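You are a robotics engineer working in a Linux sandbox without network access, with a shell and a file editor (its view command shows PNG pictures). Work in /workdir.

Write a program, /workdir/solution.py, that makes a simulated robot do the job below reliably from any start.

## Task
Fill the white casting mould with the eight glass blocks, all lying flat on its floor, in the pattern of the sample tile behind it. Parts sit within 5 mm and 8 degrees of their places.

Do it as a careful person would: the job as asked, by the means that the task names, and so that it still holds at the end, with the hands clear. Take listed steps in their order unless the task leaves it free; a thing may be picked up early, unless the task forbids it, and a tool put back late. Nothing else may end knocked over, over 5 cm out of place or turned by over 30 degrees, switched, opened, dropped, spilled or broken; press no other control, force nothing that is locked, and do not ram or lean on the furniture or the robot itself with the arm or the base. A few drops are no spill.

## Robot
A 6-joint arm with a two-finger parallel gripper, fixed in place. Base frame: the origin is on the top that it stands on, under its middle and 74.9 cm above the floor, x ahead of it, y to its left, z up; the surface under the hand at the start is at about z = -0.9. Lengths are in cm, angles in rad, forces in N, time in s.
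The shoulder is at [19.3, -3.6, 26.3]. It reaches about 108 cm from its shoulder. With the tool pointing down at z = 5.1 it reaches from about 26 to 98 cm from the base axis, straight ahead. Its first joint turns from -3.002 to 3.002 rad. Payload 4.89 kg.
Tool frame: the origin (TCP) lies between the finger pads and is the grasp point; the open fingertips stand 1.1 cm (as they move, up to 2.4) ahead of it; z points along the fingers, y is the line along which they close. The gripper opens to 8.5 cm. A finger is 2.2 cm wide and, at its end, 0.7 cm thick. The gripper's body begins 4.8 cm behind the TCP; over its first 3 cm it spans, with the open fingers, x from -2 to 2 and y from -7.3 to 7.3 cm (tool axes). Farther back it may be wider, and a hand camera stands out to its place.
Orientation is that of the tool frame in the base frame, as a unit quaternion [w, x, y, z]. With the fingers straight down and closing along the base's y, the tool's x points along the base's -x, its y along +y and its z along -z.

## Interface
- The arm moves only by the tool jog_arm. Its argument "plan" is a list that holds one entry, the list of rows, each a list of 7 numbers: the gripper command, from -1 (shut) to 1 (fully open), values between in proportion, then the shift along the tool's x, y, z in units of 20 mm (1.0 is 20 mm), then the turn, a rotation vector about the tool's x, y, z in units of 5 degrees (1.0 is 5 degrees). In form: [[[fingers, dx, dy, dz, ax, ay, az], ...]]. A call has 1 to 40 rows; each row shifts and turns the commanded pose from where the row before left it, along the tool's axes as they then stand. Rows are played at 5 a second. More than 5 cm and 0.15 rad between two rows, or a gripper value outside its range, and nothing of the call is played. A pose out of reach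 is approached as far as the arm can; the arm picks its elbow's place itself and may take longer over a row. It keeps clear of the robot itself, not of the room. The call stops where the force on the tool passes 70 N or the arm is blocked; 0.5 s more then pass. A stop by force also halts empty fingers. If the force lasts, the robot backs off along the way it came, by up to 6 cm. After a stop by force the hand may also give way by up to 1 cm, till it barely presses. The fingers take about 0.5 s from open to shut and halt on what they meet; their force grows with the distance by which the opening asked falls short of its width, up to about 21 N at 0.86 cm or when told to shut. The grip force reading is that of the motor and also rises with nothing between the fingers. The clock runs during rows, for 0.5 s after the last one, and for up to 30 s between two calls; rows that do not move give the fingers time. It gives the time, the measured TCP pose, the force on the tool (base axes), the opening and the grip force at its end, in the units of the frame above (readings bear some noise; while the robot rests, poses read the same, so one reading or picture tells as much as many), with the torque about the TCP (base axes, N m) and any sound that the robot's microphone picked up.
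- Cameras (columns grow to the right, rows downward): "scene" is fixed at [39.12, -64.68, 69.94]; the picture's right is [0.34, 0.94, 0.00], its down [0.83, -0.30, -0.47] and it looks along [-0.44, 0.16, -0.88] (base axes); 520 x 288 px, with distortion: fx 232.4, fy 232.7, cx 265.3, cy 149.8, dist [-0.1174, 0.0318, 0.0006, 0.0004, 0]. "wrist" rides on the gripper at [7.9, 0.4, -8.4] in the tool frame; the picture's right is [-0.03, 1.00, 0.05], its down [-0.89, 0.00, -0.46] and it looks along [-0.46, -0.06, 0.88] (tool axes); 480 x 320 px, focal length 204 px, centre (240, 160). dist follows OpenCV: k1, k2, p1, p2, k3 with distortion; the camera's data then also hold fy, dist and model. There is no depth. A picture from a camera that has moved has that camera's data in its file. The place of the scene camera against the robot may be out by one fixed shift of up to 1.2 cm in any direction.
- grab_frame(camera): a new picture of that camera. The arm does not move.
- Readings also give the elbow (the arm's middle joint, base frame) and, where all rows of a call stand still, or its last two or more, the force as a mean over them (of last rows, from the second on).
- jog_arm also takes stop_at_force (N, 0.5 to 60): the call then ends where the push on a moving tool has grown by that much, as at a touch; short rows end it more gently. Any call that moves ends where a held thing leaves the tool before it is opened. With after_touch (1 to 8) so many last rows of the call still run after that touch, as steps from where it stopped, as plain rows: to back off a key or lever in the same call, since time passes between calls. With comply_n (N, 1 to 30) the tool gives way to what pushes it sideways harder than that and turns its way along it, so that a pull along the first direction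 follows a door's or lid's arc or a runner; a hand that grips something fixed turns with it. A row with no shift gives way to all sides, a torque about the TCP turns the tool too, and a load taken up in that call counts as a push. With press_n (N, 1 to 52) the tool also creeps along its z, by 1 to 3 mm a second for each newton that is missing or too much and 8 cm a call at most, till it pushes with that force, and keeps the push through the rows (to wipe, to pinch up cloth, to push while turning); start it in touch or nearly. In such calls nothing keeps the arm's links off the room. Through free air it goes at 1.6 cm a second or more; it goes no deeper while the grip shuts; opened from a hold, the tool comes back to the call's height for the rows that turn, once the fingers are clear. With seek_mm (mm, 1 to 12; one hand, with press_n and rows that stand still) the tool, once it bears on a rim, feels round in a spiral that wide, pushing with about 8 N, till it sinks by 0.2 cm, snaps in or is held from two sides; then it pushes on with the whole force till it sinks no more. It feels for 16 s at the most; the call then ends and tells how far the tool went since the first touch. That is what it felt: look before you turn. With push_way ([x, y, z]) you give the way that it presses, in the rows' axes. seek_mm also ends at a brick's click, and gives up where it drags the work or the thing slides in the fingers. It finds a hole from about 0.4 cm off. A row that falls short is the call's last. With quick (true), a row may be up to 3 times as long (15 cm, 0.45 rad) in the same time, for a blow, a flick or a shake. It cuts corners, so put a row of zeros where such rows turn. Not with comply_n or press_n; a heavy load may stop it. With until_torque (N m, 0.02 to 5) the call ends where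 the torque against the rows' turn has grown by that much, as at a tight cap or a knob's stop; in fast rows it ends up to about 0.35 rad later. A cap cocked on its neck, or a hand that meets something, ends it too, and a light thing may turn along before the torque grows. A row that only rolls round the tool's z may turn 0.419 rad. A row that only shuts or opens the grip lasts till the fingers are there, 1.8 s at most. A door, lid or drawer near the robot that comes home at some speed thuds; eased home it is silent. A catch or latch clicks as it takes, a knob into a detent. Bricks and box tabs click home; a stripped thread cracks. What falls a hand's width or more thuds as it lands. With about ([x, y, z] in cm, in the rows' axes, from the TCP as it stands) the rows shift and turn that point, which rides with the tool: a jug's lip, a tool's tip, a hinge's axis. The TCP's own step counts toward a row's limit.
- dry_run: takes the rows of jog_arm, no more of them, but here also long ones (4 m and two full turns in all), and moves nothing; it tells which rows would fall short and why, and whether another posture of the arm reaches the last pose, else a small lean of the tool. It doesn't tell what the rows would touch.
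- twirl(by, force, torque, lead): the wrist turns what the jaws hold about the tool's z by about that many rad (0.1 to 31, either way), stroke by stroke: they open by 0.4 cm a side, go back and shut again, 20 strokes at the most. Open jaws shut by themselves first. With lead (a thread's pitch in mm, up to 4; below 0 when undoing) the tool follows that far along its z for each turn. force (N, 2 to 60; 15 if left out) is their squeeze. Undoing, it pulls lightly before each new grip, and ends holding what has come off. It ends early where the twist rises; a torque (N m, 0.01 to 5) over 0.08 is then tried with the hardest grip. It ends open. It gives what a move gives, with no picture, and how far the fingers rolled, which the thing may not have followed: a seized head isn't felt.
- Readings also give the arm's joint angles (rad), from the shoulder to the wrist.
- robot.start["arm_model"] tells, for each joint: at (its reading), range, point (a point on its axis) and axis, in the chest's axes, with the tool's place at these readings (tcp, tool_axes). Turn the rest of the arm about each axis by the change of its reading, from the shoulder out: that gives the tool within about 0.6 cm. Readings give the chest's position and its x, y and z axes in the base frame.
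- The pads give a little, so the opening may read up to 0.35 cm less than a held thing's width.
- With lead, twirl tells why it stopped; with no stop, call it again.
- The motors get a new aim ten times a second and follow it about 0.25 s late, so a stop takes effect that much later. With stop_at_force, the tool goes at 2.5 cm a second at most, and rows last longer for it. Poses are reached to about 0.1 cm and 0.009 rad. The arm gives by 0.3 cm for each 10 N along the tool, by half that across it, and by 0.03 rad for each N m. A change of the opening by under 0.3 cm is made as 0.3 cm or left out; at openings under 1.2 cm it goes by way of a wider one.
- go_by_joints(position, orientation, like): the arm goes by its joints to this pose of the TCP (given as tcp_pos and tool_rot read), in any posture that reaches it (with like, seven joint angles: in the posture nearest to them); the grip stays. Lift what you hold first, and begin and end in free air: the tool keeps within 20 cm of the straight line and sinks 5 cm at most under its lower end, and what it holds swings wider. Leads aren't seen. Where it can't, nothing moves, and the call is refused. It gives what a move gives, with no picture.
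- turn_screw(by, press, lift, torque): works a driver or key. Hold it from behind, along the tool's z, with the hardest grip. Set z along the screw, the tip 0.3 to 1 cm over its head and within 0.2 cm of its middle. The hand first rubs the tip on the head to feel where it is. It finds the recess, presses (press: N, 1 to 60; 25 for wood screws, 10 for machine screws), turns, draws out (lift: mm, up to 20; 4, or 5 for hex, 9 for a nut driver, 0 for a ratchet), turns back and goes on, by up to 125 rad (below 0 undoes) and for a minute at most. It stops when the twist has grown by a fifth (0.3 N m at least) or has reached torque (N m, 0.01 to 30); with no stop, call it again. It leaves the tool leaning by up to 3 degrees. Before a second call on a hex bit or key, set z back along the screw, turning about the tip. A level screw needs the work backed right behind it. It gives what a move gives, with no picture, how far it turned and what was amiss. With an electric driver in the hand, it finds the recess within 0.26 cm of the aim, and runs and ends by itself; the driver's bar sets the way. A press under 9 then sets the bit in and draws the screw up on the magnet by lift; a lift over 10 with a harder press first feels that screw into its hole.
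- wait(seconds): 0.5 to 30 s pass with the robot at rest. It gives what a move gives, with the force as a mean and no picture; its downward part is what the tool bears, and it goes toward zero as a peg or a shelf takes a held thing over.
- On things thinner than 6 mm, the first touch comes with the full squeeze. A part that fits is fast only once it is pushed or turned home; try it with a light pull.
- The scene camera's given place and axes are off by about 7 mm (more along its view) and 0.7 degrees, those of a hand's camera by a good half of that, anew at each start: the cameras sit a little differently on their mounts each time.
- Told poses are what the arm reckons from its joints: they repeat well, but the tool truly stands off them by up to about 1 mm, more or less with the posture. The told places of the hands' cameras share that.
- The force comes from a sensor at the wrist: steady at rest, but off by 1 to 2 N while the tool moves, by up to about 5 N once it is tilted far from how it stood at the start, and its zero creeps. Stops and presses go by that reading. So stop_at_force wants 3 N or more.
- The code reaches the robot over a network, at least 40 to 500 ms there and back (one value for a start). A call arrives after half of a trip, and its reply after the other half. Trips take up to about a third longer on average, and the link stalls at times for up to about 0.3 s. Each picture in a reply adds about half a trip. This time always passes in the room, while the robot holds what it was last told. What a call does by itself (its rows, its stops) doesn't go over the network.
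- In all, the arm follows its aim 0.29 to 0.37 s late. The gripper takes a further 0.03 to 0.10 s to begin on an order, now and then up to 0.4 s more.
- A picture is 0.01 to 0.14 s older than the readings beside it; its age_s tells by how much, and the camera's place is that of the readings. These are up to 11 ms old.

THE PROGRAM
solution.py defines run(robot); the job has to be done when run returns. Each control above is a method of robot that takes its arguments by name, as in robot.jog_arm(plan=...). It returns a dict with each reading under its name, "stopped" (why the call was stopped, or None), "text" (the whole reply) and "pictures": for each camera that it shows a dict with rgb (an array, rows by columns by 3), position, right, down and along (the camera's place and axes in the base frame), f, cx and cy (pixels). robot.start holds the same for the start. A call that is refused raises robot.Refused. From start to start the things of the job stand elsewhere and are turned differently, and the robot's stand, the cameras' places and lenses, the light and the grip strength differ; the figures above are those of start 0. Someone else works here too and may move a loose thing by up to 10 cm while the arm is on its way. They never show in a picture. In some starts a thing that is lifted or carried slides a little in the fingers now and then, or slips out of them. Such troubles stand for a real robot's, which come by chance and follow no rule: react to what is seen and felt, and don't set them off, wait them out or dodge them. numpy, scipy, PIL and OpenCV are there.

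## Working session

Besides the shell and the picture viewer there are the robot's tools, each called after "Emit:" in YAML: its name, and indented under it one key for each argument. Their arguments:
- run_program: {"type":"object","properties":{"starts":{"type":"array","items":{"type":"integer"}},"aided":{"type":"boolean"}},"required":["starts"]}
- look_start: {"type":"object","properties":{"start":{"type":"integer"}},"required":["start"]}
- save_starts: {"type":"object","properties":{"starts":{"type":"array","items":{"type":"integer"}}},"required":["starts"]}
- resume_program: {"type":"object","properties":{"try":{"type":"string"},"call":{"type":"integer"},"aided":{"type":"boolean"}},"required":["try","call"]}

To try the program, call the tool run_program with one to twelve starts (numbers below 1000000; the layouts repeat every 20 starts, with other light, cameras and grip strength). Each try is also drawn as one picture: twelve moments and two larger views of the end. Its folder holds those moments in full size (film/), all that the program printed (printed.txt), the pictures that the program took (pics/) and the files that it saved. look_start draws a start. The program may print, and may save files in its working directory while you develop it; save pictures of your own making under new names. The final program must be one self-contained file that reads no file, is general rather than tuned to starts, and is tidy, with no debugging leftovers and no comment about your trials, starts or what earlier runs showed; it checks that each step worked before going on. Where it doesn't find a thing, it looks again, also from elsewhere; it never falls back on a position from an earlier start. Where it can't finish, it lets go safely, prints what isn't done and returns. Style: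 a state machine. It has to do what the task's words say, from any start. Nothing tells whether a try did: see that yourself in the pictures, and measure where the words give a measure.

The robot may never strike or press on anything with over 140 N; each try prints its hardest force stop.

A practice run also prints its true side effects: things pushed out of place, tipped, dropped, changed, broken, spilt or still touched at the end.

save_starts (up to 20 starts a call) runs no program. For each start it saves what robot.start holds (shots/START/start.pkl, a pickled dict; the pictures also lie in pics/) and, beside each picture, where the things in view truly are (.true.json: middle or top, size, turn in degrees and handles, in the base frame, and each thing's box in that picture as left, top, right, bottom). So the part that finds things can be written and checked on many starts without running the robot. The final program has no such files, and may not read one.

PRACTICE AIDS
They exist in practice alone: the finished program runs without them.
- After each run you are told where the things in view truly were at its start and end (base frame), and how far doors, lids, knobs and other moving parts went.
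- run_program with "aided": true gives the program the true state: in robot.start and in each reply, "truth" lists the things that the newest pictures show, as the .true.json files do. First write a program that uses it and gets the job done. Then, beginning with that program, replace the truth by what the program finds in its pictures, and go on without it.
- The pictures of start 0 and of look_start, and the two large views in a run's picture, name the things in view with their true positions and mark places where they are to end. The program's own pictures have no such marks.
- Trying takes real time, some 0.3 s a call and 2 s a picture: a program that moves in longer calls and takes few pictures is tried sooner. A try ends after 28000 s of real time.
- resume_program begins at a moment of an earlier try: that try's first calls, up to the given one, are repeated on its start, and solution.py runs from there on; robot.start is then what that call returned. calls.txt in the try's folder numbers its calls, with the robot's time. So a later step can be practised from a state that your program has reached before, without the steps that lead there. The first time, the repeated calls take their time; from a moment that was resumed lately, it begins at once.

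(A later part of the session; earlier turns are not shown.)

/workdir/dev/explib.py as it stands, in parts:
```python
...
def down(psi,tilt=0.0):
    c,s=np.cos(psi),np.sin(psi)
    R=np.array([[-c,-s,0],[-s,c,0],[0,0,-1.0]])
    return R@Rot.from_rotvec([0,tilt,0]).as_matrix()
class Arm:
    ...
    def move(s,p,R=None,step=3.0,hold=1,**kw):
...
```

```bash
cd /workdir; cat dev/explib.py > solution.py; cat >> solution.py <<'EOF'
import re
def run(robot):
    a=Arm(robot)
    a.move([30,-50,31],down(0))
    def dry(pts):
        rows=[];p=a.cp
        for q in pts:
            rows.append([1,*[float(x) for x in a.cR.T@(q-p)/2],0,0,0]);p=q
        t=robot.dry_run(plan=[rows])['text']; m=re.search(r'rows? (\d+)',t)
        return (int(m.group(1))-1 if m else None),t
    for z in (3,10,17,24,31,38):
        out=[]
        for r in (26,30,34,38,44,50,56,62,68,74,82):
            az=np.radians(np.arange(-60,-138,-2.))
            i,t=dry([np.array([6+r*np.cos(x),r*np.sin(x),z]) for x in az])
            out.append((r,None if i is None else round(np.degrees(az[i]))))
        rs=np.arange(80,96,.5); i,t2=dry([np.array([6+r*.5,-r*.866,z]) for r in rs])
        rn=np.arange(45,12,-1.); j,t3=dry([np.array([6+r*.5,-r*.866,z]) for r in rn])
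        print(z,out,'max',rs[i],'min',rn[j])
    print(t[:300],t2[:200],t3[:200])
EOF
python3 - <<'EOF'
import sys; sys.path.insert(0,'dev')
import pickle,numpy as np,cv2
np.set_printoptions(precision=3,suppress=True,linewidth=200)
from scipy.spatial.transform import Rotation as Rot
V=[v for v in pickle.load(open('runs/007_start10/views.pkl','rb')) if v['tag'].startswith('fine')]
w=V[0]['pic'];A=np.array([w['right'],w['down'],w['along']]).T
g=np.arange(-200,201)*.05; X,Y=np.meshgrid(g+V[0]['cp'][0],g+V[0]['cp'][1]); Q=(np.dstack([X,Y,X*0+1.3])-w['position'])@A; uv=(Q[...,:2]/Q[...,2:]*w['f']+[239.5,159.5]).astype(np.float32)
O=[cv2.remap(v['pic']['rgb'].mean(2).astype(np.float32),uv[...,0],uv[...,1],cv2.INTER_CUBIC) for v in V]
for v,o in zip(V,O):
    _,M=cv2.findTransformECC(O[0],o,np.eye(2,3,dtype=np.float32),cv2.MOTION_EUCLIDEAN,(3,100,1e-6),None,5)
    d=(M@[200,200,1]-200)*.05; B=np.array([v['pic'][k] for k in ('right','down','along')]).T
    print('cmd',v['cp']-V[0]['cp'],np.degrees(Rot.from_matrix(v['cR']@V[0]['cR'].T).as_rotvec())[2].round(2),'read',v['p']-V[0]['p'],'cam',v['pic']['position']-w['position'],np.degrees(Rot.from_matrix(B@A.T).as_rotvec()),'seen',-d,-np.degrees(np.arcsin(M[1,0])).round(2))
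EOF
```

```text
cmd [0. 0. 0.] 0.0 read [0. 0. 0.] cam [0. 0. 0.] [0. 0. 0.] seen [-0. -0.] -0.0
cmd [0.02 0.   0.  ] 0.0 read [0.   0.   0.01] cam [0.   0.01 0.01] [-0.006 -0.001  0.035] seen [0.001 0.001] 0.05
cmd [0.04 0.   0.  ] 0.0 read [0.   0.   0.01] cam [0.   0.01 0.01] [-0.006 -0.001  0.035] seen [0.001 0.002] 0.05
cmd [0.06 0.   0.  ] 0.0 read [ 0.04 -0.08  0.  ] cam [ 0.02 -0.07  0.02] [-0.004  0.012  0.028] seen [ 0.035 -0.084] 0.03
cmd [0.08 0.   0.  ] 0.0 read [ 0.16 -0.05 -0.02] cam [ 0.12 -0.01  0.01] [-0.013  0.029  0.043] seen [ 0.132 -0.047] 0.04
cmd [0.1 0.  0. ] 0.0 read [ 0.15 -0.05 -0.02] cam [ 0.11 -0.02  0.02] [-0.012  0.021  0.035] seen [ 0.129 -0.051] 0.04
cmd [0.12 0.   0.  ] 0.0 read [ 0.15 -0.05 -0.02] cam [ 0.11 -0.02  0.02] [-0.012  0.021  0.035] seen [ 0.129 -0.051] 0.04
cmd [0.14 0.   0.  ] 0.0 read [ 0.15 -0.05 -0.02] cam [ 0.11 -0.02  0.02] [-0.012  0.021  0.035] seen [ 0.129 -0.051] 0.04
cmd [0.12 0.   0.  ] 0.0 read [ 0.15 -0.05 -0.02] cam [ 0.11 -0.02  0.02] [-0.012  0.021  0.035] seen [ 0.129 -0.05 ] 0.04
cmd [0.1 0.  0. ] 0.0 read [ 0.15 -0.05 -0.02] cam [ 0.11 -0.02  0.02] [-0.012  0.021  0.035] seen [ 0.13 -0.05] 0.04
cmd [0.08 0.   0.  ] 0.0 read [ 0.15 -0.05 -0.02] cam [ 0.11 -0.02  0.02] [-0.012  0.021  0.035] seen [ 0.129 -0.048] 0.04
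cmd [0.06 0.   0.  ] 0.0 read [ 0.15 -0.05 -0.02] cam [ 0.11 -0.02  0.02] [-0.015  0.021  0.036] seen [ 0.13 -0.05] 0.04
cmd [0.04 0.   0.  ] 0.0 read [ 0.04 -0.08 -0.02] cam [ 0.05 -0.08  0.  ] [-0.004  0.009  0.016] seen [ 0.035 -0.089] 0.03
cmd [0.04 0.02 0.  ] 0.0 read [ 0.05 -0.08 -0.02] cam [ 0.05 -0.07 -0.01] [-0.001  0.014  0.021] seen [ 0.038 -0.085] 0.04
cmd [0.04 0.04 0.  ] 0.0 read [-0.01  0.01 -0.01] cam [-0.01  0.02  0.  ] [0.004 0.018 0.033] seen [0.005 0.004] 0.05
cmd [0.04 0.06 0.  ] 0.0 read [0.11 0.05 0.  ] cam [ 0.09  0.08 -0.01] [0.015 0.03  0.036] seen [0.095 0.037] 0.06
cmd [0.04 0.08 0.  ] 0.0 read [0.11 0.05 0.01] cam [ 0.09  0.07 -0.01] [0.012 0.024 0.029] seen [0.093 0.034] 0.05
cmd [0.04 0.1  0.  ] 0.0 read [0.11 0.05 0.01] cam [ 0.09  0.07 -0.01] [0.014 0.023 0.029] seen [0.094 0.035] 0.05
cmd [0.04 0.12 0.  ] 0.0 read [0.11 0.05 0.  ] cam [ 0.09  0.07 -0.01] [0.012 0.024 0.029] seen [0.093 0.033] 0.04
cmd [0.04 0.14 0.  ] 0.0 read [ 0.08  0.13 -0.02] cam [ 0.06  0.16 -0.01] [-0.012  0.013  0.049] seen [0.063 0.127] 0.05
cmd [0.04 0.12 0.  ] 0.0 read [ 0.08  0.12 -0.02] cam [ 0.06  0.15 -0.01] [-0.011  0.015  0.047] seen [0.061 0.122] 0.04
cmd [0.04 0.1  0.  ] 0.0 read [ 0.1   0.01 -0.02] cam [0.09 0.04 0.  ] [0.002 0.013 0.032] seen [0.097 0.029] 0.04
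cmd [0.04 0.08 0.  ] 0.0 read [ 0.1   0.02 -0.02] cam [0.09 0.05 0.  ] [-0.     0.01   0.034] seen [0.095 0.034] 0.05
cmd [0.04 0.06 0.  ] 0.0 read [ 0.1   0.02 -0.02] cam [0.09 0.05 0.  ] [-0.002  0.011  0.034] seen [0.095 0.033] 0.05
cmd [0.04 0.04 0.  ] 0.0 read [ 0.1   0.02 -0.02] cam [0.09 0.05 0.  ] [-0.     0.01   0.034] seen [0.095 0.034] 0.05
cmd [0.04 0.04 0.  ] 0.1 read [ 0.1   0.02 -0.02] cam [0.09 0.05 0.  ] [-0.005  0.011  0.035] seen [0.095 0.033] 0.05
cmd [0.04 0.04 0.  ] 0.2 read [ 0.1   0.02 -0.02] cam [0.09 0.05 0.  ] [-0.     0.01   0.034] seen [0.095 0.034] 0.05
cmd [0.04 0.04 0.  ] 0.3 read [ 0.1   0.02 -0.02] cam [0.09 0.05 0.  ] [-0.005  0.011  0.035] seen [0.095 0.033] 0.05
cmd [0.04 0.04 0.  ] 0.4 read [ 0.1   0.02 -0.02] cam [ 0.14  0.11 -0.01] [-0.002  0.02   0.548] seen [0.094 0.031] 0.54
cmd [0.04 0.04 0.  ] 0.5 read [ 0.1   0.02 -0.02] cam [ 0.14  0.11 -0.01] [-0.002  0.02   0.548] seen [0.094 0.03 ] 0.54
cmd [0.04 0.04 0.  ] 0.6 read [ 0.1   0.02 -0.02] cam [ 0.14  0.11 -0.01] [-0.007  0.021  0.549] seen [0.093 0.029] 0.55
cmd [0.04 0.04 0.  ] 0.7 read [ 0.1   0.02 -0.02] cam [ 0.14  0.11 -0.01] [-0.002  0.02   0.548] seen [0.094 0.03 ] 0.54
cmd [0.04 0.04 0.  ] 0.6 read [ 0.1   0.02 -0.02] cam [ 0.14  0.11 -0.01] [-0.002  0.02   0.548] seen [0.094 0.03 ] 0.54
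cmd [0.04 0.04 0.  ] 0.5 read [ 0.1   0.02 -0.02] cam [ 0.14  0.11 -0.01] [-0.004  0.021  0.548] seen [0.094 0.03 ] 0.55
cmd [0.04 0.04 0.  ] 0.4 read [ 0.1   0.02 -0.02] cam [ 0.14  0.11 -0.01] [-0.002  0.02   0.548] seen [0.094 0.03 ] 0.54
cmd [0.04 0.04 0.  ] 0.3 read [ 0.1   0.02 -0.02] cam [ 0.14  0.11 -0.01] [-0.004  0.021  0.548] seen [0.094 0.029] 0.55
cmd [0.04 0.04 0.  ] 0.2 read [ 0.1   0.02 -0.02] cam [ 0.08  0.06 -0.01] [0.025 0.002 0.037] seen [0.098 0.033] 0.05
cmd [0.04 0.04 1.  ] 0.2 read [0.11 0.07 0.98] cam [0.08 0.05 1.01] [-0.005  0.003  0.036] seen [-0.308 -0.043] 0.06
cmd [0.04 0.04 0.  ] 0.2 read [0.11 0.03 0.01] cam [0.1  0.07 0.01] [0.009 0.024 0.033] seen [0.091 0.034] 0.06
cmd [0.04 0.04 1.  ] 0.2 read [ 0.01 -0.01  0.98] cam [0.03 0.01 1.03] [0.01  0.011 0.03 ] seen [-0.344 -0.094] 0.04
cmd [0.04 0.04 0.  ] 0.2 read [ 0.07 -0.01  0.03] cam [0.07 0.   0.01] [0.004 0.03  0.044] seen [ 0.058 -0.015] 0.06
cmd [0.04 0.04 1.  ] 0.2 read [0.06 0.03 0.99] cam [0.03 0.07 0.98] [-0.007  0.008  0.036] seen [-0.335 -0.033] 0.05
cmd [0.04 0.04 0.  ] 0.2 read [0.07 0.04 0.  ] cam [0.07 0.07 0.01] [0.009 0.034 0.046] seen [0.054 0.047] 0.06
cmd [0.04 0.04 1.  ] 0.2 read [0.1  0.02 0.99] cam [0.07 0.03 0.99] [-0.006  0.007  0.042] seen [-0.3  -0.06] 0.02
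cmd [0.04 0.04 0.  ] 0.2 read [ 0.09  0.01 -0.02] cam [ 0.08  0.03 -0.02] [0.024 0.037 0.013] seen [0.098 0.014] 0.05
```

Emit:
run_program:
  starts: [0,19,7]
  aided: false

```text
start 0: the program ran to its end; ended at 12 s after 79 calls; force stops 0; side effects: none; picture: runs/008_start0/film.png
truly, at the start (base frame, cm): casting mould middle [20.6, -54.4, 0.2], turned -108.0 degrees; blue glass block middle [30.0, -23.1, 0.1], turned -31.0 degrees; teal glass block middle [25.5, -77.1, 0.1], turned 52.0 degrees; green glass block middle [9.8, -39.5, 0.1], turned -99.0 degrees; orange glass block middle [15.1, -76.1, 0.1], turned -120.0 degrees; yellow glass block middle [25.7, -40.5, 0.1], turned -39.0 degrees; purple glass block middle [7.1, -62.9, 0.1], turned -153.0 degrees; red glass block middle [19.1, -67.2, 0.1], turned -82.0 degrees; black glass block middle [43.8, -38.0, 0.1], turned 18.0 degrees; powder stock jar middle [-10.1, -70.0, 4.9], turned -75.0 degrees
truly, at the end (base frame, cm): casting mould middle [20.6, -54.4, 0.2], turned -108.0 degrees; blue glass block middle [30.0, -23.1, 0.1], turned -31.0 degrees; teal glass block middle [25.5, -77.1, 0.1], turned 52.0 degrees; green glass block middle [9.8, -39.5, 0.1], turned -99.0 degrees; orange glass block middle [15.1, -76.1, 0.1], turned -120.0 degrees; yellow glass block middle [25.7, -40.5, 0.1], turned -39.0 degrees; purple glass block middle [7.1, -62.9, 0.1], turned -153.0 degrees; red glass block middle [19.1, -67.2, 0.1], turned -82.0 degrees; black glass block middle [43.8, -38.0, 0.1], turned 18.0 degrees; sample board middle [45.9, -53.0, 7.0], turned -119.0 degrees
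3 [(26, -60), (30, -70), (34, -84), (38, -88), (44, -92), (50, -96), (56, -100), (62, -106), (68, -112), (74, None), (82, None)] max 93.5 min 28.0
10 [(26, -60), (30, -86), (34, -84), (38, -88), (44, -98), (50, -94), (56, -96), (62, -102), (68, -106), (74, -112), (82, None)] max 93.0 min 26.0
17 [(26, -114), (30, -86), (34, -86), (38, -86), (44, -96), (50, -100), (56, -96), (62, -98), (68, -102), (74, -106), (82, None)] max 92.0 min 20.0
24 [(26, -114), (30, -86), (34, -86), (38, -86), (44, -94), (50, -100), (56, -100), (62, -98), (68, -102), (74, -104), (82, -118)] max 90.5 min 21.0
31 [(26, -114), (30, -86), (34, -86), (38, -86), (44, -94), (50, -100), (56, -102), (62, -98), (68, -100), (74, -104), (82, -116)] max 88.5 min 18.0
38 [(26, -114), (30, -86), (34, -86), (38, -86), (44, -94), (50, -100), (56, -102), (62, -98), (68, -100), (74, -104), (82, -122)] max 85.5 min 13.0
would fall short: row 32, 33, 34, 35, 36, 37, 38, 39 (row 32: the arm would meet the robot's body; short by 2.5 cm and 0.0 rad; another posture of the arm reaches the last pose) would fall short: row 12, 13, 14, 15, 16, 17, 18, 19, 20, 21, 22, 23, 24, 25, 26, 27, 28, 29, 30, 31, 32 (row 12: joint 3 at its end (1 is at the shoulder); short by 0.7 cm and 0.0 rad; no clear postu would fall short: row 33 (row 33: the arm can't take that pose from this posture; short by 0.6 cm and 0.0 rad; no clear posture reaches the last pose from here; it does with the tool turned by [0.0, 0

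start 19: the program ran to its end; ended at 17 s after 79 calls; force stops 0; side effects: none; picture: runs/008_start19/film.png
truly, at the start (base frame, cm): casting mould middle [19.3, -58.0, 0.3], turned -107.0 degrees; blue glass block middle [23.9, -27.4, 0.2], turned -51.0 degrees; teal glass block middle [23.4, -73.3, 0.2], turned 71.0 degrees; green glass block middle [2.1, -44.2, 0.2], turned 176.0 degrees; orange glass block middle [18.0, -87.2, 0.2], turned 158.0 degrees; yellow glass block middle [23.1, -42.7, 0.2], turned -69.0 degrees; purple glass block middle [-0.1, -67.3, 0.2], turned 102.0 degrees; red glass block middle [14.6, -74.0, 0.2], turned 50.0 degrees; black glass block middle [34.1, -48.4, 0.2], turned 117.0 degrees; leaflet middle [64.8, 10.2, 12.6], turned -103.0 degrees; blue glass puck middle [39.9, -18.4, 0.1], turned -144.0 degrees; support bar middle [33.0, 2.8, -0.3], turned -9.0 degrees
truly, at the end (base frame, cm): casting mould middle [19.3, -58.0, 0.3], turned -107.0 degrees; blue glass block middle [23.9, -27.4, 0.2], turned -51.0 degrees; teal glass block middle [23.4, -73.3, 0.2], turned 71.0 degrees; orange glass block middle [18.0, -87.2, 0.2], turned 158.0 degrees; yellow glass block middle [23.1, -42.7, 0.2], turned -69.0 degrees; red glass block middle [14.6, -74.0, 0.2], turned 50.0 degrees; black glass block middle [34.1, -48.4, 0.2], turned 117.0 degrees; sample board middle [39.6, -66.0, 7.4], turned -104.0 degrees
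3 [(26, -60), (30, -70), (34, -84), (38, -88), (44, -92), (50, -96), (56, -102), (62, -106), (68, -112), (74, None), (82, None)] max 93.5 min 28.0
10 [(26, -60), (30, -86), (34, -84), (38, -88), (44, -98), (50, -94), (56, -98), (62, -102), (68, -106), (74, -112), (82, None)] max 93.0 min 26.0
17 [(26, -114), (30, -86), (34, -86), (38, -86), (44, -96), (50, -100), (56, -96), (62, -98), (68, -102), (74, -108), (82, None)] max 92.0 min 20.0
24 [(26, -114), (30, -86), (34, -86), (38, -86), (44, -94), (50, -100), (56, -100), (62, -98), (68, -102), (74, -104), (82, -118)] max 90.5 min 20.0
31 [(26, -114), (30, -86), (34, -86), (38, -86), (44, -94), (50, -100), (56, -102), (62, -98), (68, -100), (74, -104), (82, -116)] max 88.5 min 18.0
38 [(26, -114), (30, -86), (34, -86), (38, -86), (44, -94), (50, -100), (56, -102), (62, -98), (68, -100), (74, -104), (82, -122)] max 85.5 min 13.0
would fall short: row 32, 33, 34, 35, 36, 37, 38, 39 (row 32: the arm would meet the robot's body; short by 2.4 cm and 0.0 rad; another posture of the arm reaches the last pose) would fall short: row 12, 13, 14, 15, 16, 17, 18, 19, 20, 21, 22, 23, 24, 25, 26, 27, 28, 29, 30, 31, 32 (row 12: joint 3 at its end (1 is at the shoulder); short by 0.7 cm and 0.0 rad; no clear postu would fall short: row 33 (row 33: the arm can't take that pose from this posture; short by 0.5 cm and 0.0 rad; no clear posture reaches the last pose from here; it does with the tool turned by [0.0, 0

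start 7: the program ran to its end; ended at 13 s after 79 calls; force stops 0; side effects: none; picture: runs/008_start7/film.png
truly, at the start (base frame, cm): casting mould middle [21.7, -58.4, 0.2], turned -96.0 degrees; blue glass block middle [21.9, -43.6, 0.1], turned -22.0 degrees; teal glass block middle [42.0, -73.9, 0.1], turned 111.0 degrees; green glass block middle [9.5, -49.3, 0.1], turned -34.0 degrees; orange glass block middle [21.4, -77.5, 0.1], turned 89.0 degrees; yellow glass block middle [31.5, -44.0, 0.1], turned -68.0 degrees; purple glass block middle [15.0, -69.0, 0.1], turned 62.0 degrees; red glass block middle [29.7, -74.9, 0.1], turned -22.0 degrees; black glass block middle [39.8, -45.5, 0.1], turned 137.0 degrees; kitchen roll middle [46.5, -31.5, 10.6], turned -54.0 degrees; sample board middle [53.0, -56.7, 7.1], turned -70.0 degrees; blue glass puck middle [45.2, -11.8, 0.0], turned -133.0 degrees; clay pot middle [30.8, -14.5, 1.4], turned -102.0 degrees
truly, at the end (base frame, cm): casting mould middle [21.7, -58.4, 0.2], turned -96.0 degrees; blue glass block middle [21.9, -43.6, 0.1], turned -22.0 degrees; teal glass block middle [42.0, -73.9, 0.1], turned 111.0 degrees; green glass block middle [9.5, -49.3, 0.1], turned -34.0 degrees; orange glass block middle [21.4, -77.5, 0.1], turned 89.0 degrees; yellow glass block middle [31.5, -44.0, 0.1], turned -68.0 degrees; purple glass block middle [15.0, -69.0, 0.1], turned 62.0 degrees; red glass block middle [29.7, -74.9, 0.1], turned -22.0 degrees; black glass block middle [39.8, -45.5, 0.1], turned 137.0 degrees; kitchen roll middle [46.5, -31.5, 10.6], turned -54.0 degrees; sample board middle [53.0, -56.7, 7.1], turned -70.0 degrees
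3 [(26, -60), (30, -70), (34, -84), (38, -88), (44, -92), (50, -96), (56, -102), (62, -106), (68, -112), (74, None), (82, None)] max 93.5 min 28.0
10 [(26, -60), (30, -86), (34, -84), (38, -88), (44, -98), (50, -94), (56, -98), (62, -102), (68, -106), (74, -112), (82, None)] max 93.0 min 26.0
17 [(26, -114), (30, -86), (34, -86), (38, -86), (44, -96), (50, -100), (56, -96), (62, -98), (68, -102), (74, -106), (82, None)] max 92.0 min 20.0
24 [(26, -114), (30, -86), (34, -86), (38, -86), (44, -94), (50, -100), (56, -100), (62, -98), (68, -102), (74, -104), (82, -118)] max 90.5 min 20.0
31 [(26, -114), (30, -86), (34, -86), (38, -86), (44, -94), (50, -100), (56, -102), (62, -98), (68, -100), (74, -104), (82, -116)] max 88.0 min 18.0
38 [(26, -114), (30, -86), (34, -86), (38, -86), (44, -94), (50, -100), (56, -102), (62, -98), (68, -100), (74, -104), (82, -122)] max 85.0 min 13.0
would fall short: row 32, 33, 34, 35, 36, 37, 38, 39 (row 32: the arm would meet the robot's body; short by 2.3 cm and 0.0 rad; another posture of the arm reaches the last pose) would fall short: row 11, 12, 13, 14, 15, 16, 17, 18, 19, 20, 21, 22, 23, 24, 25, 26, 27, 28, 29, 30, 31, 32 (row 11: joint 3 at its end (1 is at the shoulder); short by 0.4 cm and 0.0 rad; no clear p would fall short: row 33 (row 33: the arm can't take that pose from this posture; short by 0.5 cm and 0.0 rad; no clear posture reaches the last pose from here; it does with the tool turned by [0.0, 0
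```

```bash
cd /workdir; cat > dev/data.py <<'EOF'
import pickle,numpy as np
np.set_printoptions(precision=3,suppress=True,linewidth=200)
def folder(s): return f'runs/00{6 if s<10 else 7}_start{s}'
def views(s): return [v for v in pickle.load(open(folder(s)+'/views.pkl','rb')) if not v['tag'].startswith('fine')]
def start(s): return pickle.load(open(folder(s)+'/start.pkl','rb'))
def things(s):
    out={}
    for v in views(s)[:19]:
        for n,t in v['T'].items(): out[(n,round(t['centre'][0]/3),round(t['centre'][1]/3))]=t
    return list(out.values())
EOF
python3 - <<'EOF'
import sys; sys.path.insert(0,'dev')
from data import *
import cv2
ims=[];sizes={}
for s in range(20):
    T=things(s); im=np.full((400,400,3),255,np.uint8)
    px=lambda p:np.int32(np.round((np.array(p)[...,:2]*[1,-1]+[25,20])*3))
    cv2.circle(im,tuple(px([6,0])),92*3,(200,200,200))
    for t in T:
        sizes[t['name']]=t['size']
        b=cv2.boxPoints((t['centre'][:2],t['size'][:2],t['yaw'])); h=t['size'][2]
        col={'blue':(255,0,0),'teal':(160,160,0),'green':(0,180,0),'orange':(0,128,255),'yellow':(0,220,220),'purple':(160,0,120),'red':(0,0,220),'black':(0,0,0)}.get(t['name'].split()[0]) if 'block' in t['name'] else None
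        if col: cv2.fillPoly(im,[px(b)],col)
        else:
            cv2.polylines(im,[px(b)],True,(0,0,255) if h>8 else (90,90,90)); cv2.putText(im,t['name'][:3]+str(int(h)),tuple(px(t['centre'])-[15,0]),0,.35,(0,0,0))
    cv2.putText(im,str(s),(5,15),0,.6,(0,0,0)); ims.append(im)
cv2.imwrite('v/a.png',np.vstack([np.hstack(ims[i*5:i*5+5]) for i in range(4)]))
print(sizes)
EOF
```

```text
Traceback (most recent call last):
  File "<stdin>", line 10, in <module>
KeyError: 'size'
```

View /workdir/v/a.png

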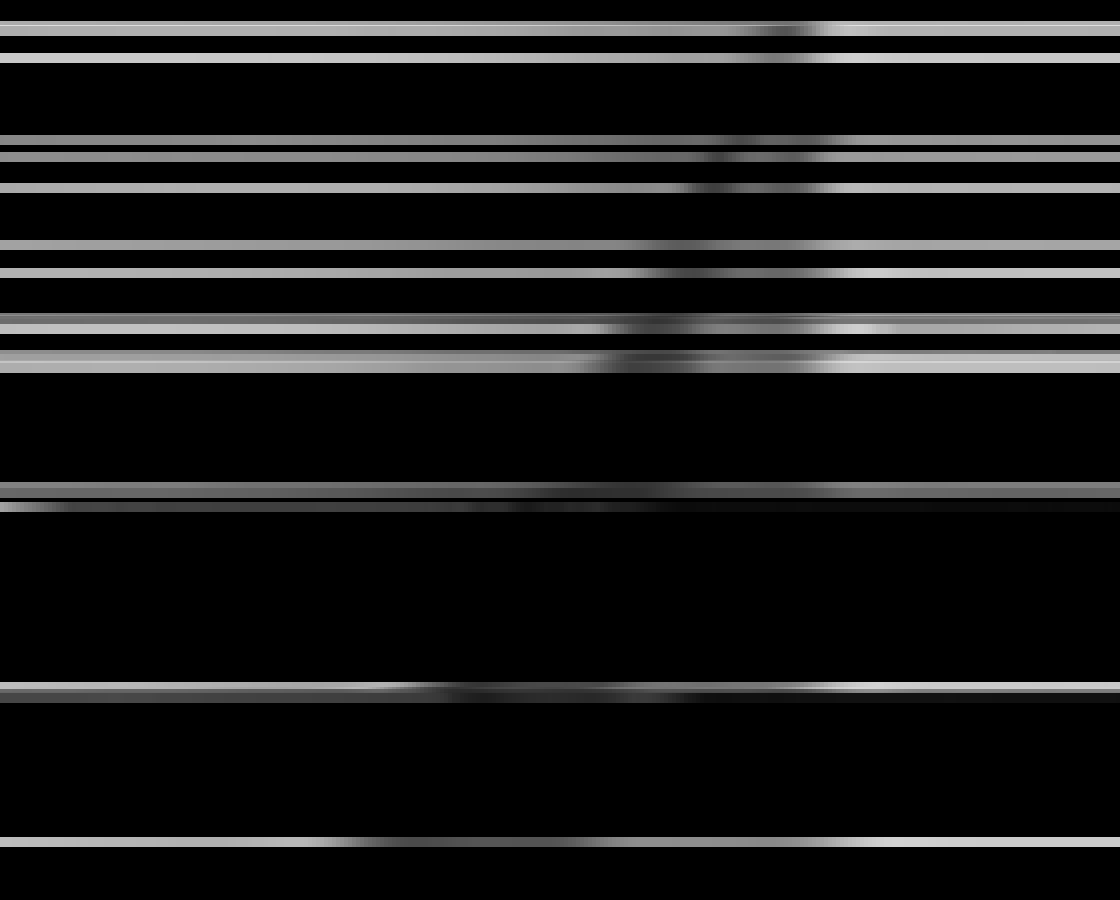

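```bash
cd /workdir; sed -i "s/    return list(out.values())/    return [t for t in out.values() if 'size' in t]/" dev/data.py
python3 - <<'EOF'
import sys; sys.path.insert(0,'dev')
from data import *
import cv2
ims=[];sizes={}
print({n:t for s in range(20) for n,t in views(s)[-1]['T'].items() if 'size' not in t})
for s in range(20):
    T=things(s); im=np.full((380,380,3),255,np.uint8)
    px=lambda p:np.int32(np.round((np.array(p)[...,:2]*[1,-1]+[22,18])*3))
    cv2.circle(im,tuple(px([6,0])),92*3,(200,200,200))
    for t in T:
        sizes[t['name']]=t['size']
        b=cv2.boxPoints((t['centre'][:2],t['size'][:2],t['yaw'])); h=t['size'][2]
        col={'blue':(255,0,0),'teal':(160,160,0),'green':(0,180,0),'orange':(0,128,255),'yellow':(0,220,220),'purple':(160,0,120),'red':(0,0,220),'black':(0,0,0)}.get(t['name'].split()[0]) if 'block' in t['name'] else None
        if col: cv2.fillPoly(im,[px(b)],col)
        else:
            cv2.polylines(im,[px(b)],True,(0,0,255) if h>8 else (90,90,90)); cv2.putText(im,t['name'][:3]+str(int(h)),tuple(px(t['centre'])-[15,0]),0,.35,(0,0,0))
    cv2.putText(im,str(s),(5,15),0,.6,(0,0,0)); ims.append(im)
cv2.imwrite('v/a.png',np.vstack([np.hstack(ims[i*5:i*5+5]) for i in range(4)]))
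print(sizes)
EOF
```

```text
{'small spray bottle trigger': {'name': 'small spray bottle trigger', 'centre': [4.4, -113.4, 16.9], 'handles': [[3.9, -113.0, 16.5]], 'moves': 'turns', 'axis': [-0.7, -0.72, 0.0], 'pivot': [4.6, -113.7, 19.1], 'now': -0.0, 'shut_open': [0.0, 20.0]}}
{'casting mould': [14.8, 14.8, 2.3], 'blue glass block': [4.5, 3.6, 2.1], 'teal glass block': [5.3, 3.6, 2.1], 'green glass block': [4.4, 3.6, 2.1], 'orange glass block': [6.7, 4.2, 2.1], 'yellow glass block': [7.1, 4.2, 2.1], 'purple glass block': [4.2, 3.6, 2.1], 'red glass block': [6.1, 3.6, 2.1], 'black glass block': [4.2, 3.6, 2.1], 'powder stock jar': [7.7, 7.7, 11.6], 'sample board': [15.6, 12.7, 16.7], 'kitchen roll': [11.2, 11.2, 23.0], 'clay pot': [11.4, 11.4, 4.8], 'masking tape': [10.6, 10.6, 2.4], 'blue glass puck': [3.6, 3.6, 1.9], 'pen pot': [7.5, 7.5, 10.4], 'support bar': [21.9, 2.3, 1.3], 'small spray bottle': [9.4, 5.0, 21.4], 'leaflet': [42.9, 19.7, 27.1], 'marked kiln shelf': [20.6, 20.6, 1.5]}
```

View /workdir/v/a.png

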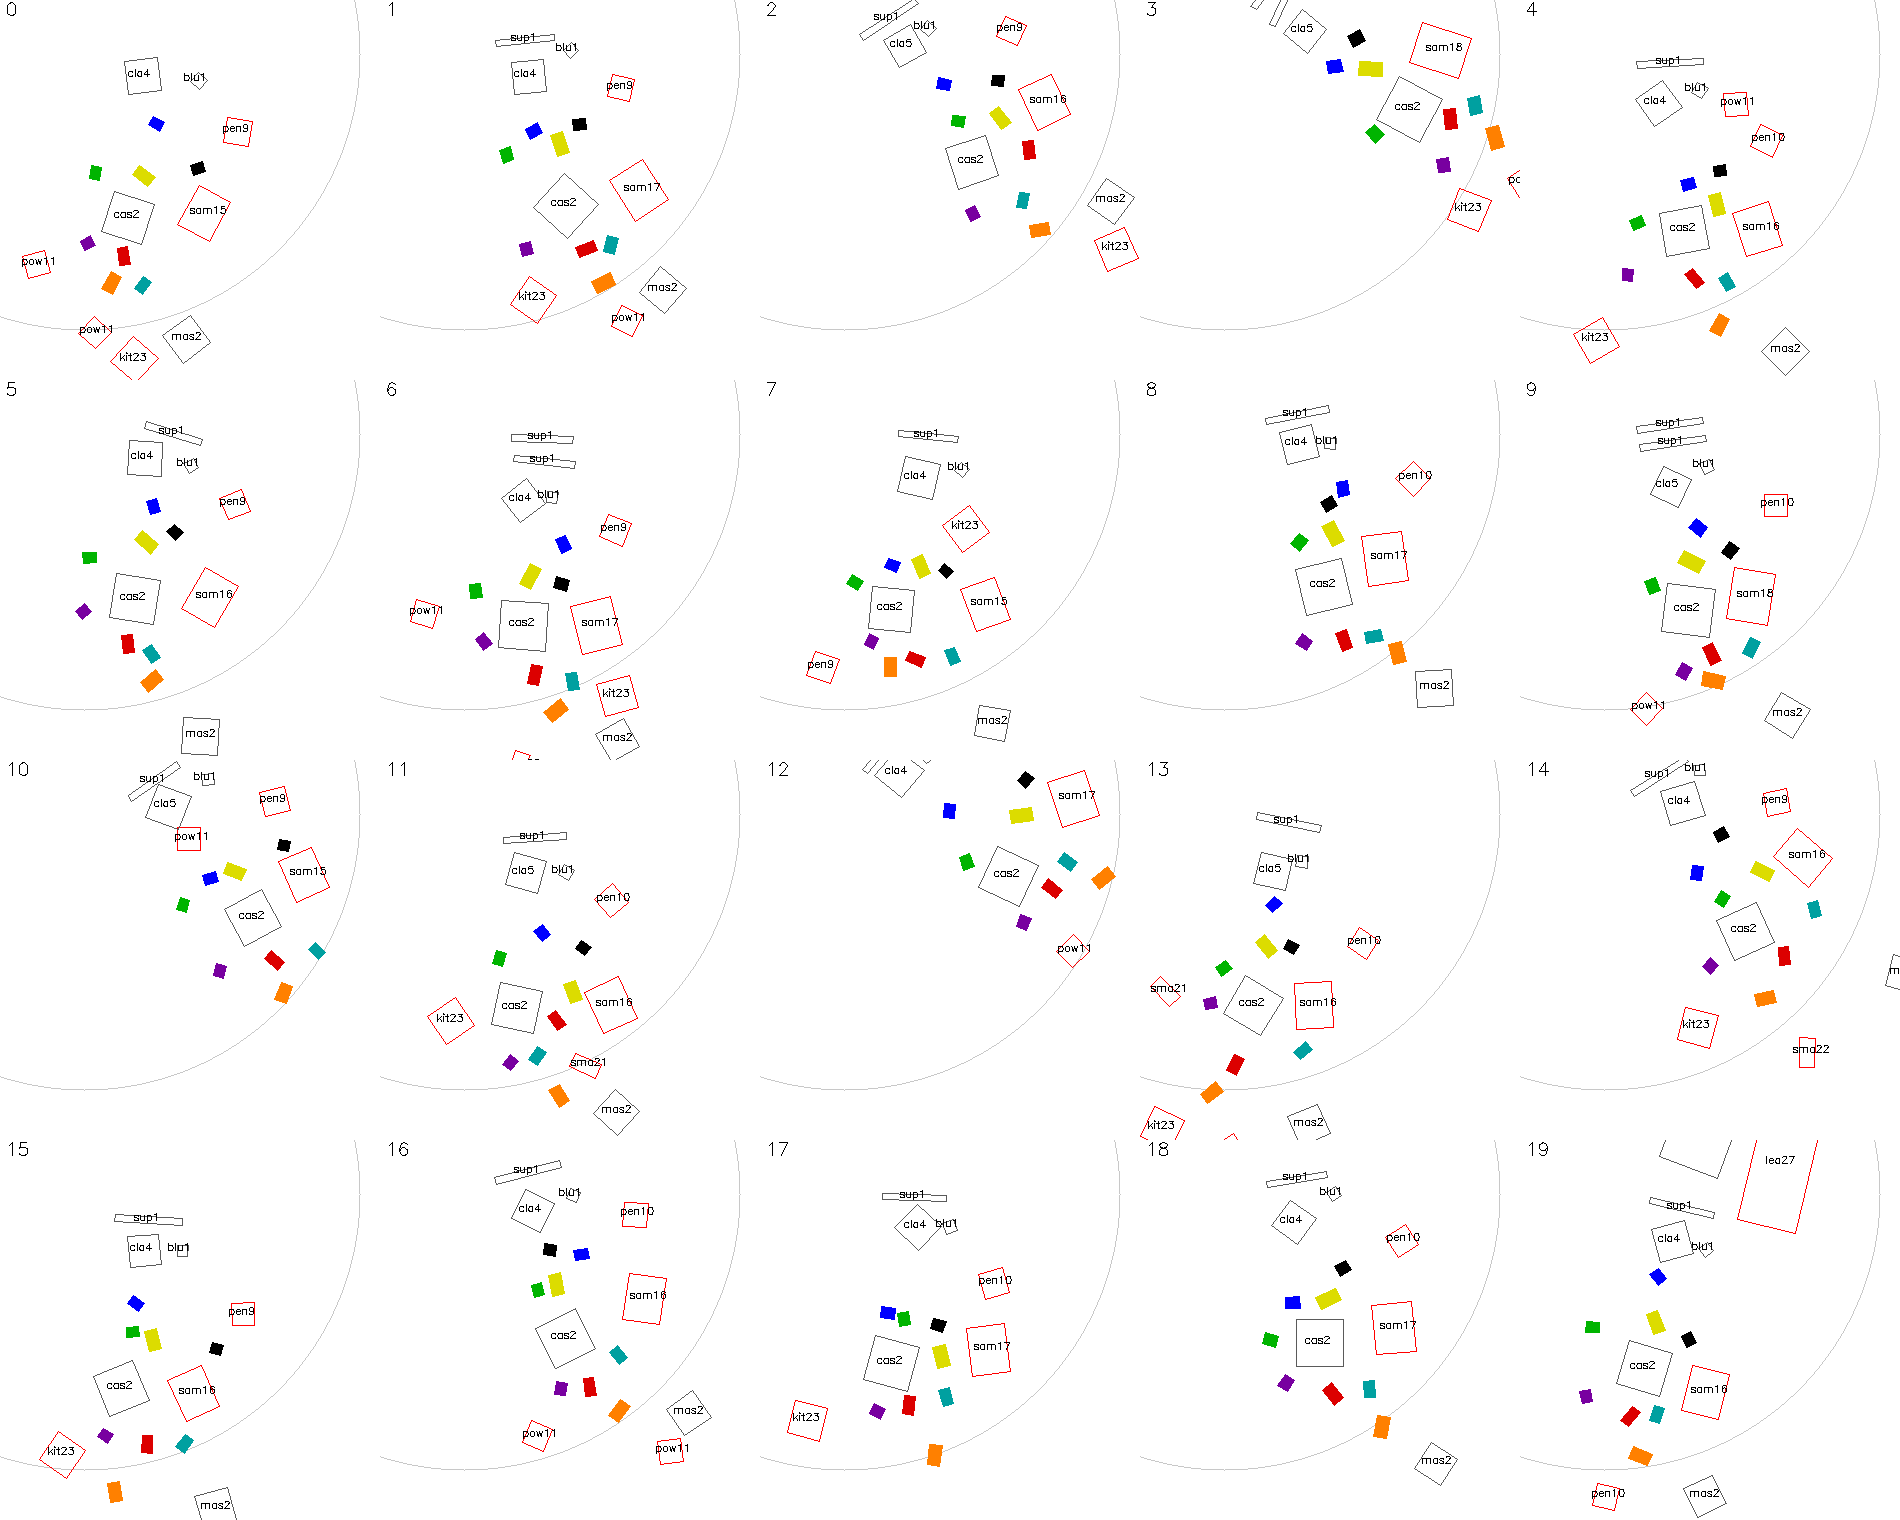

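```bash
cd /workdir; python3 - <<'EOF'
import sys; sys.path.insert(0,'dev')
from data import *
import cv2
ims=[[v for v in views(s) if v['tag']=='sample2'][0]['pic']['rgb'][60:260,120:360,::-1] for s in range(20)]
cv2.imwrite('v/a.png',cv2.resize(np.vstack([np.hstack(ims[i*5:i*5+5]) for i in range(4)]),None,fx=1.5,fy=1.5,interpolation=cv2.INTER_CUBIC))
EOF
ls runs/004_start0/film
```

```text
00_0s.png
01_13s.png
02_32s.png
03_44s.png
04_55s.png
05_75s.png
06_85s.png
07_105s.png
08_117s.png
09_132s.png
10_160s.png
11_175s.png
```

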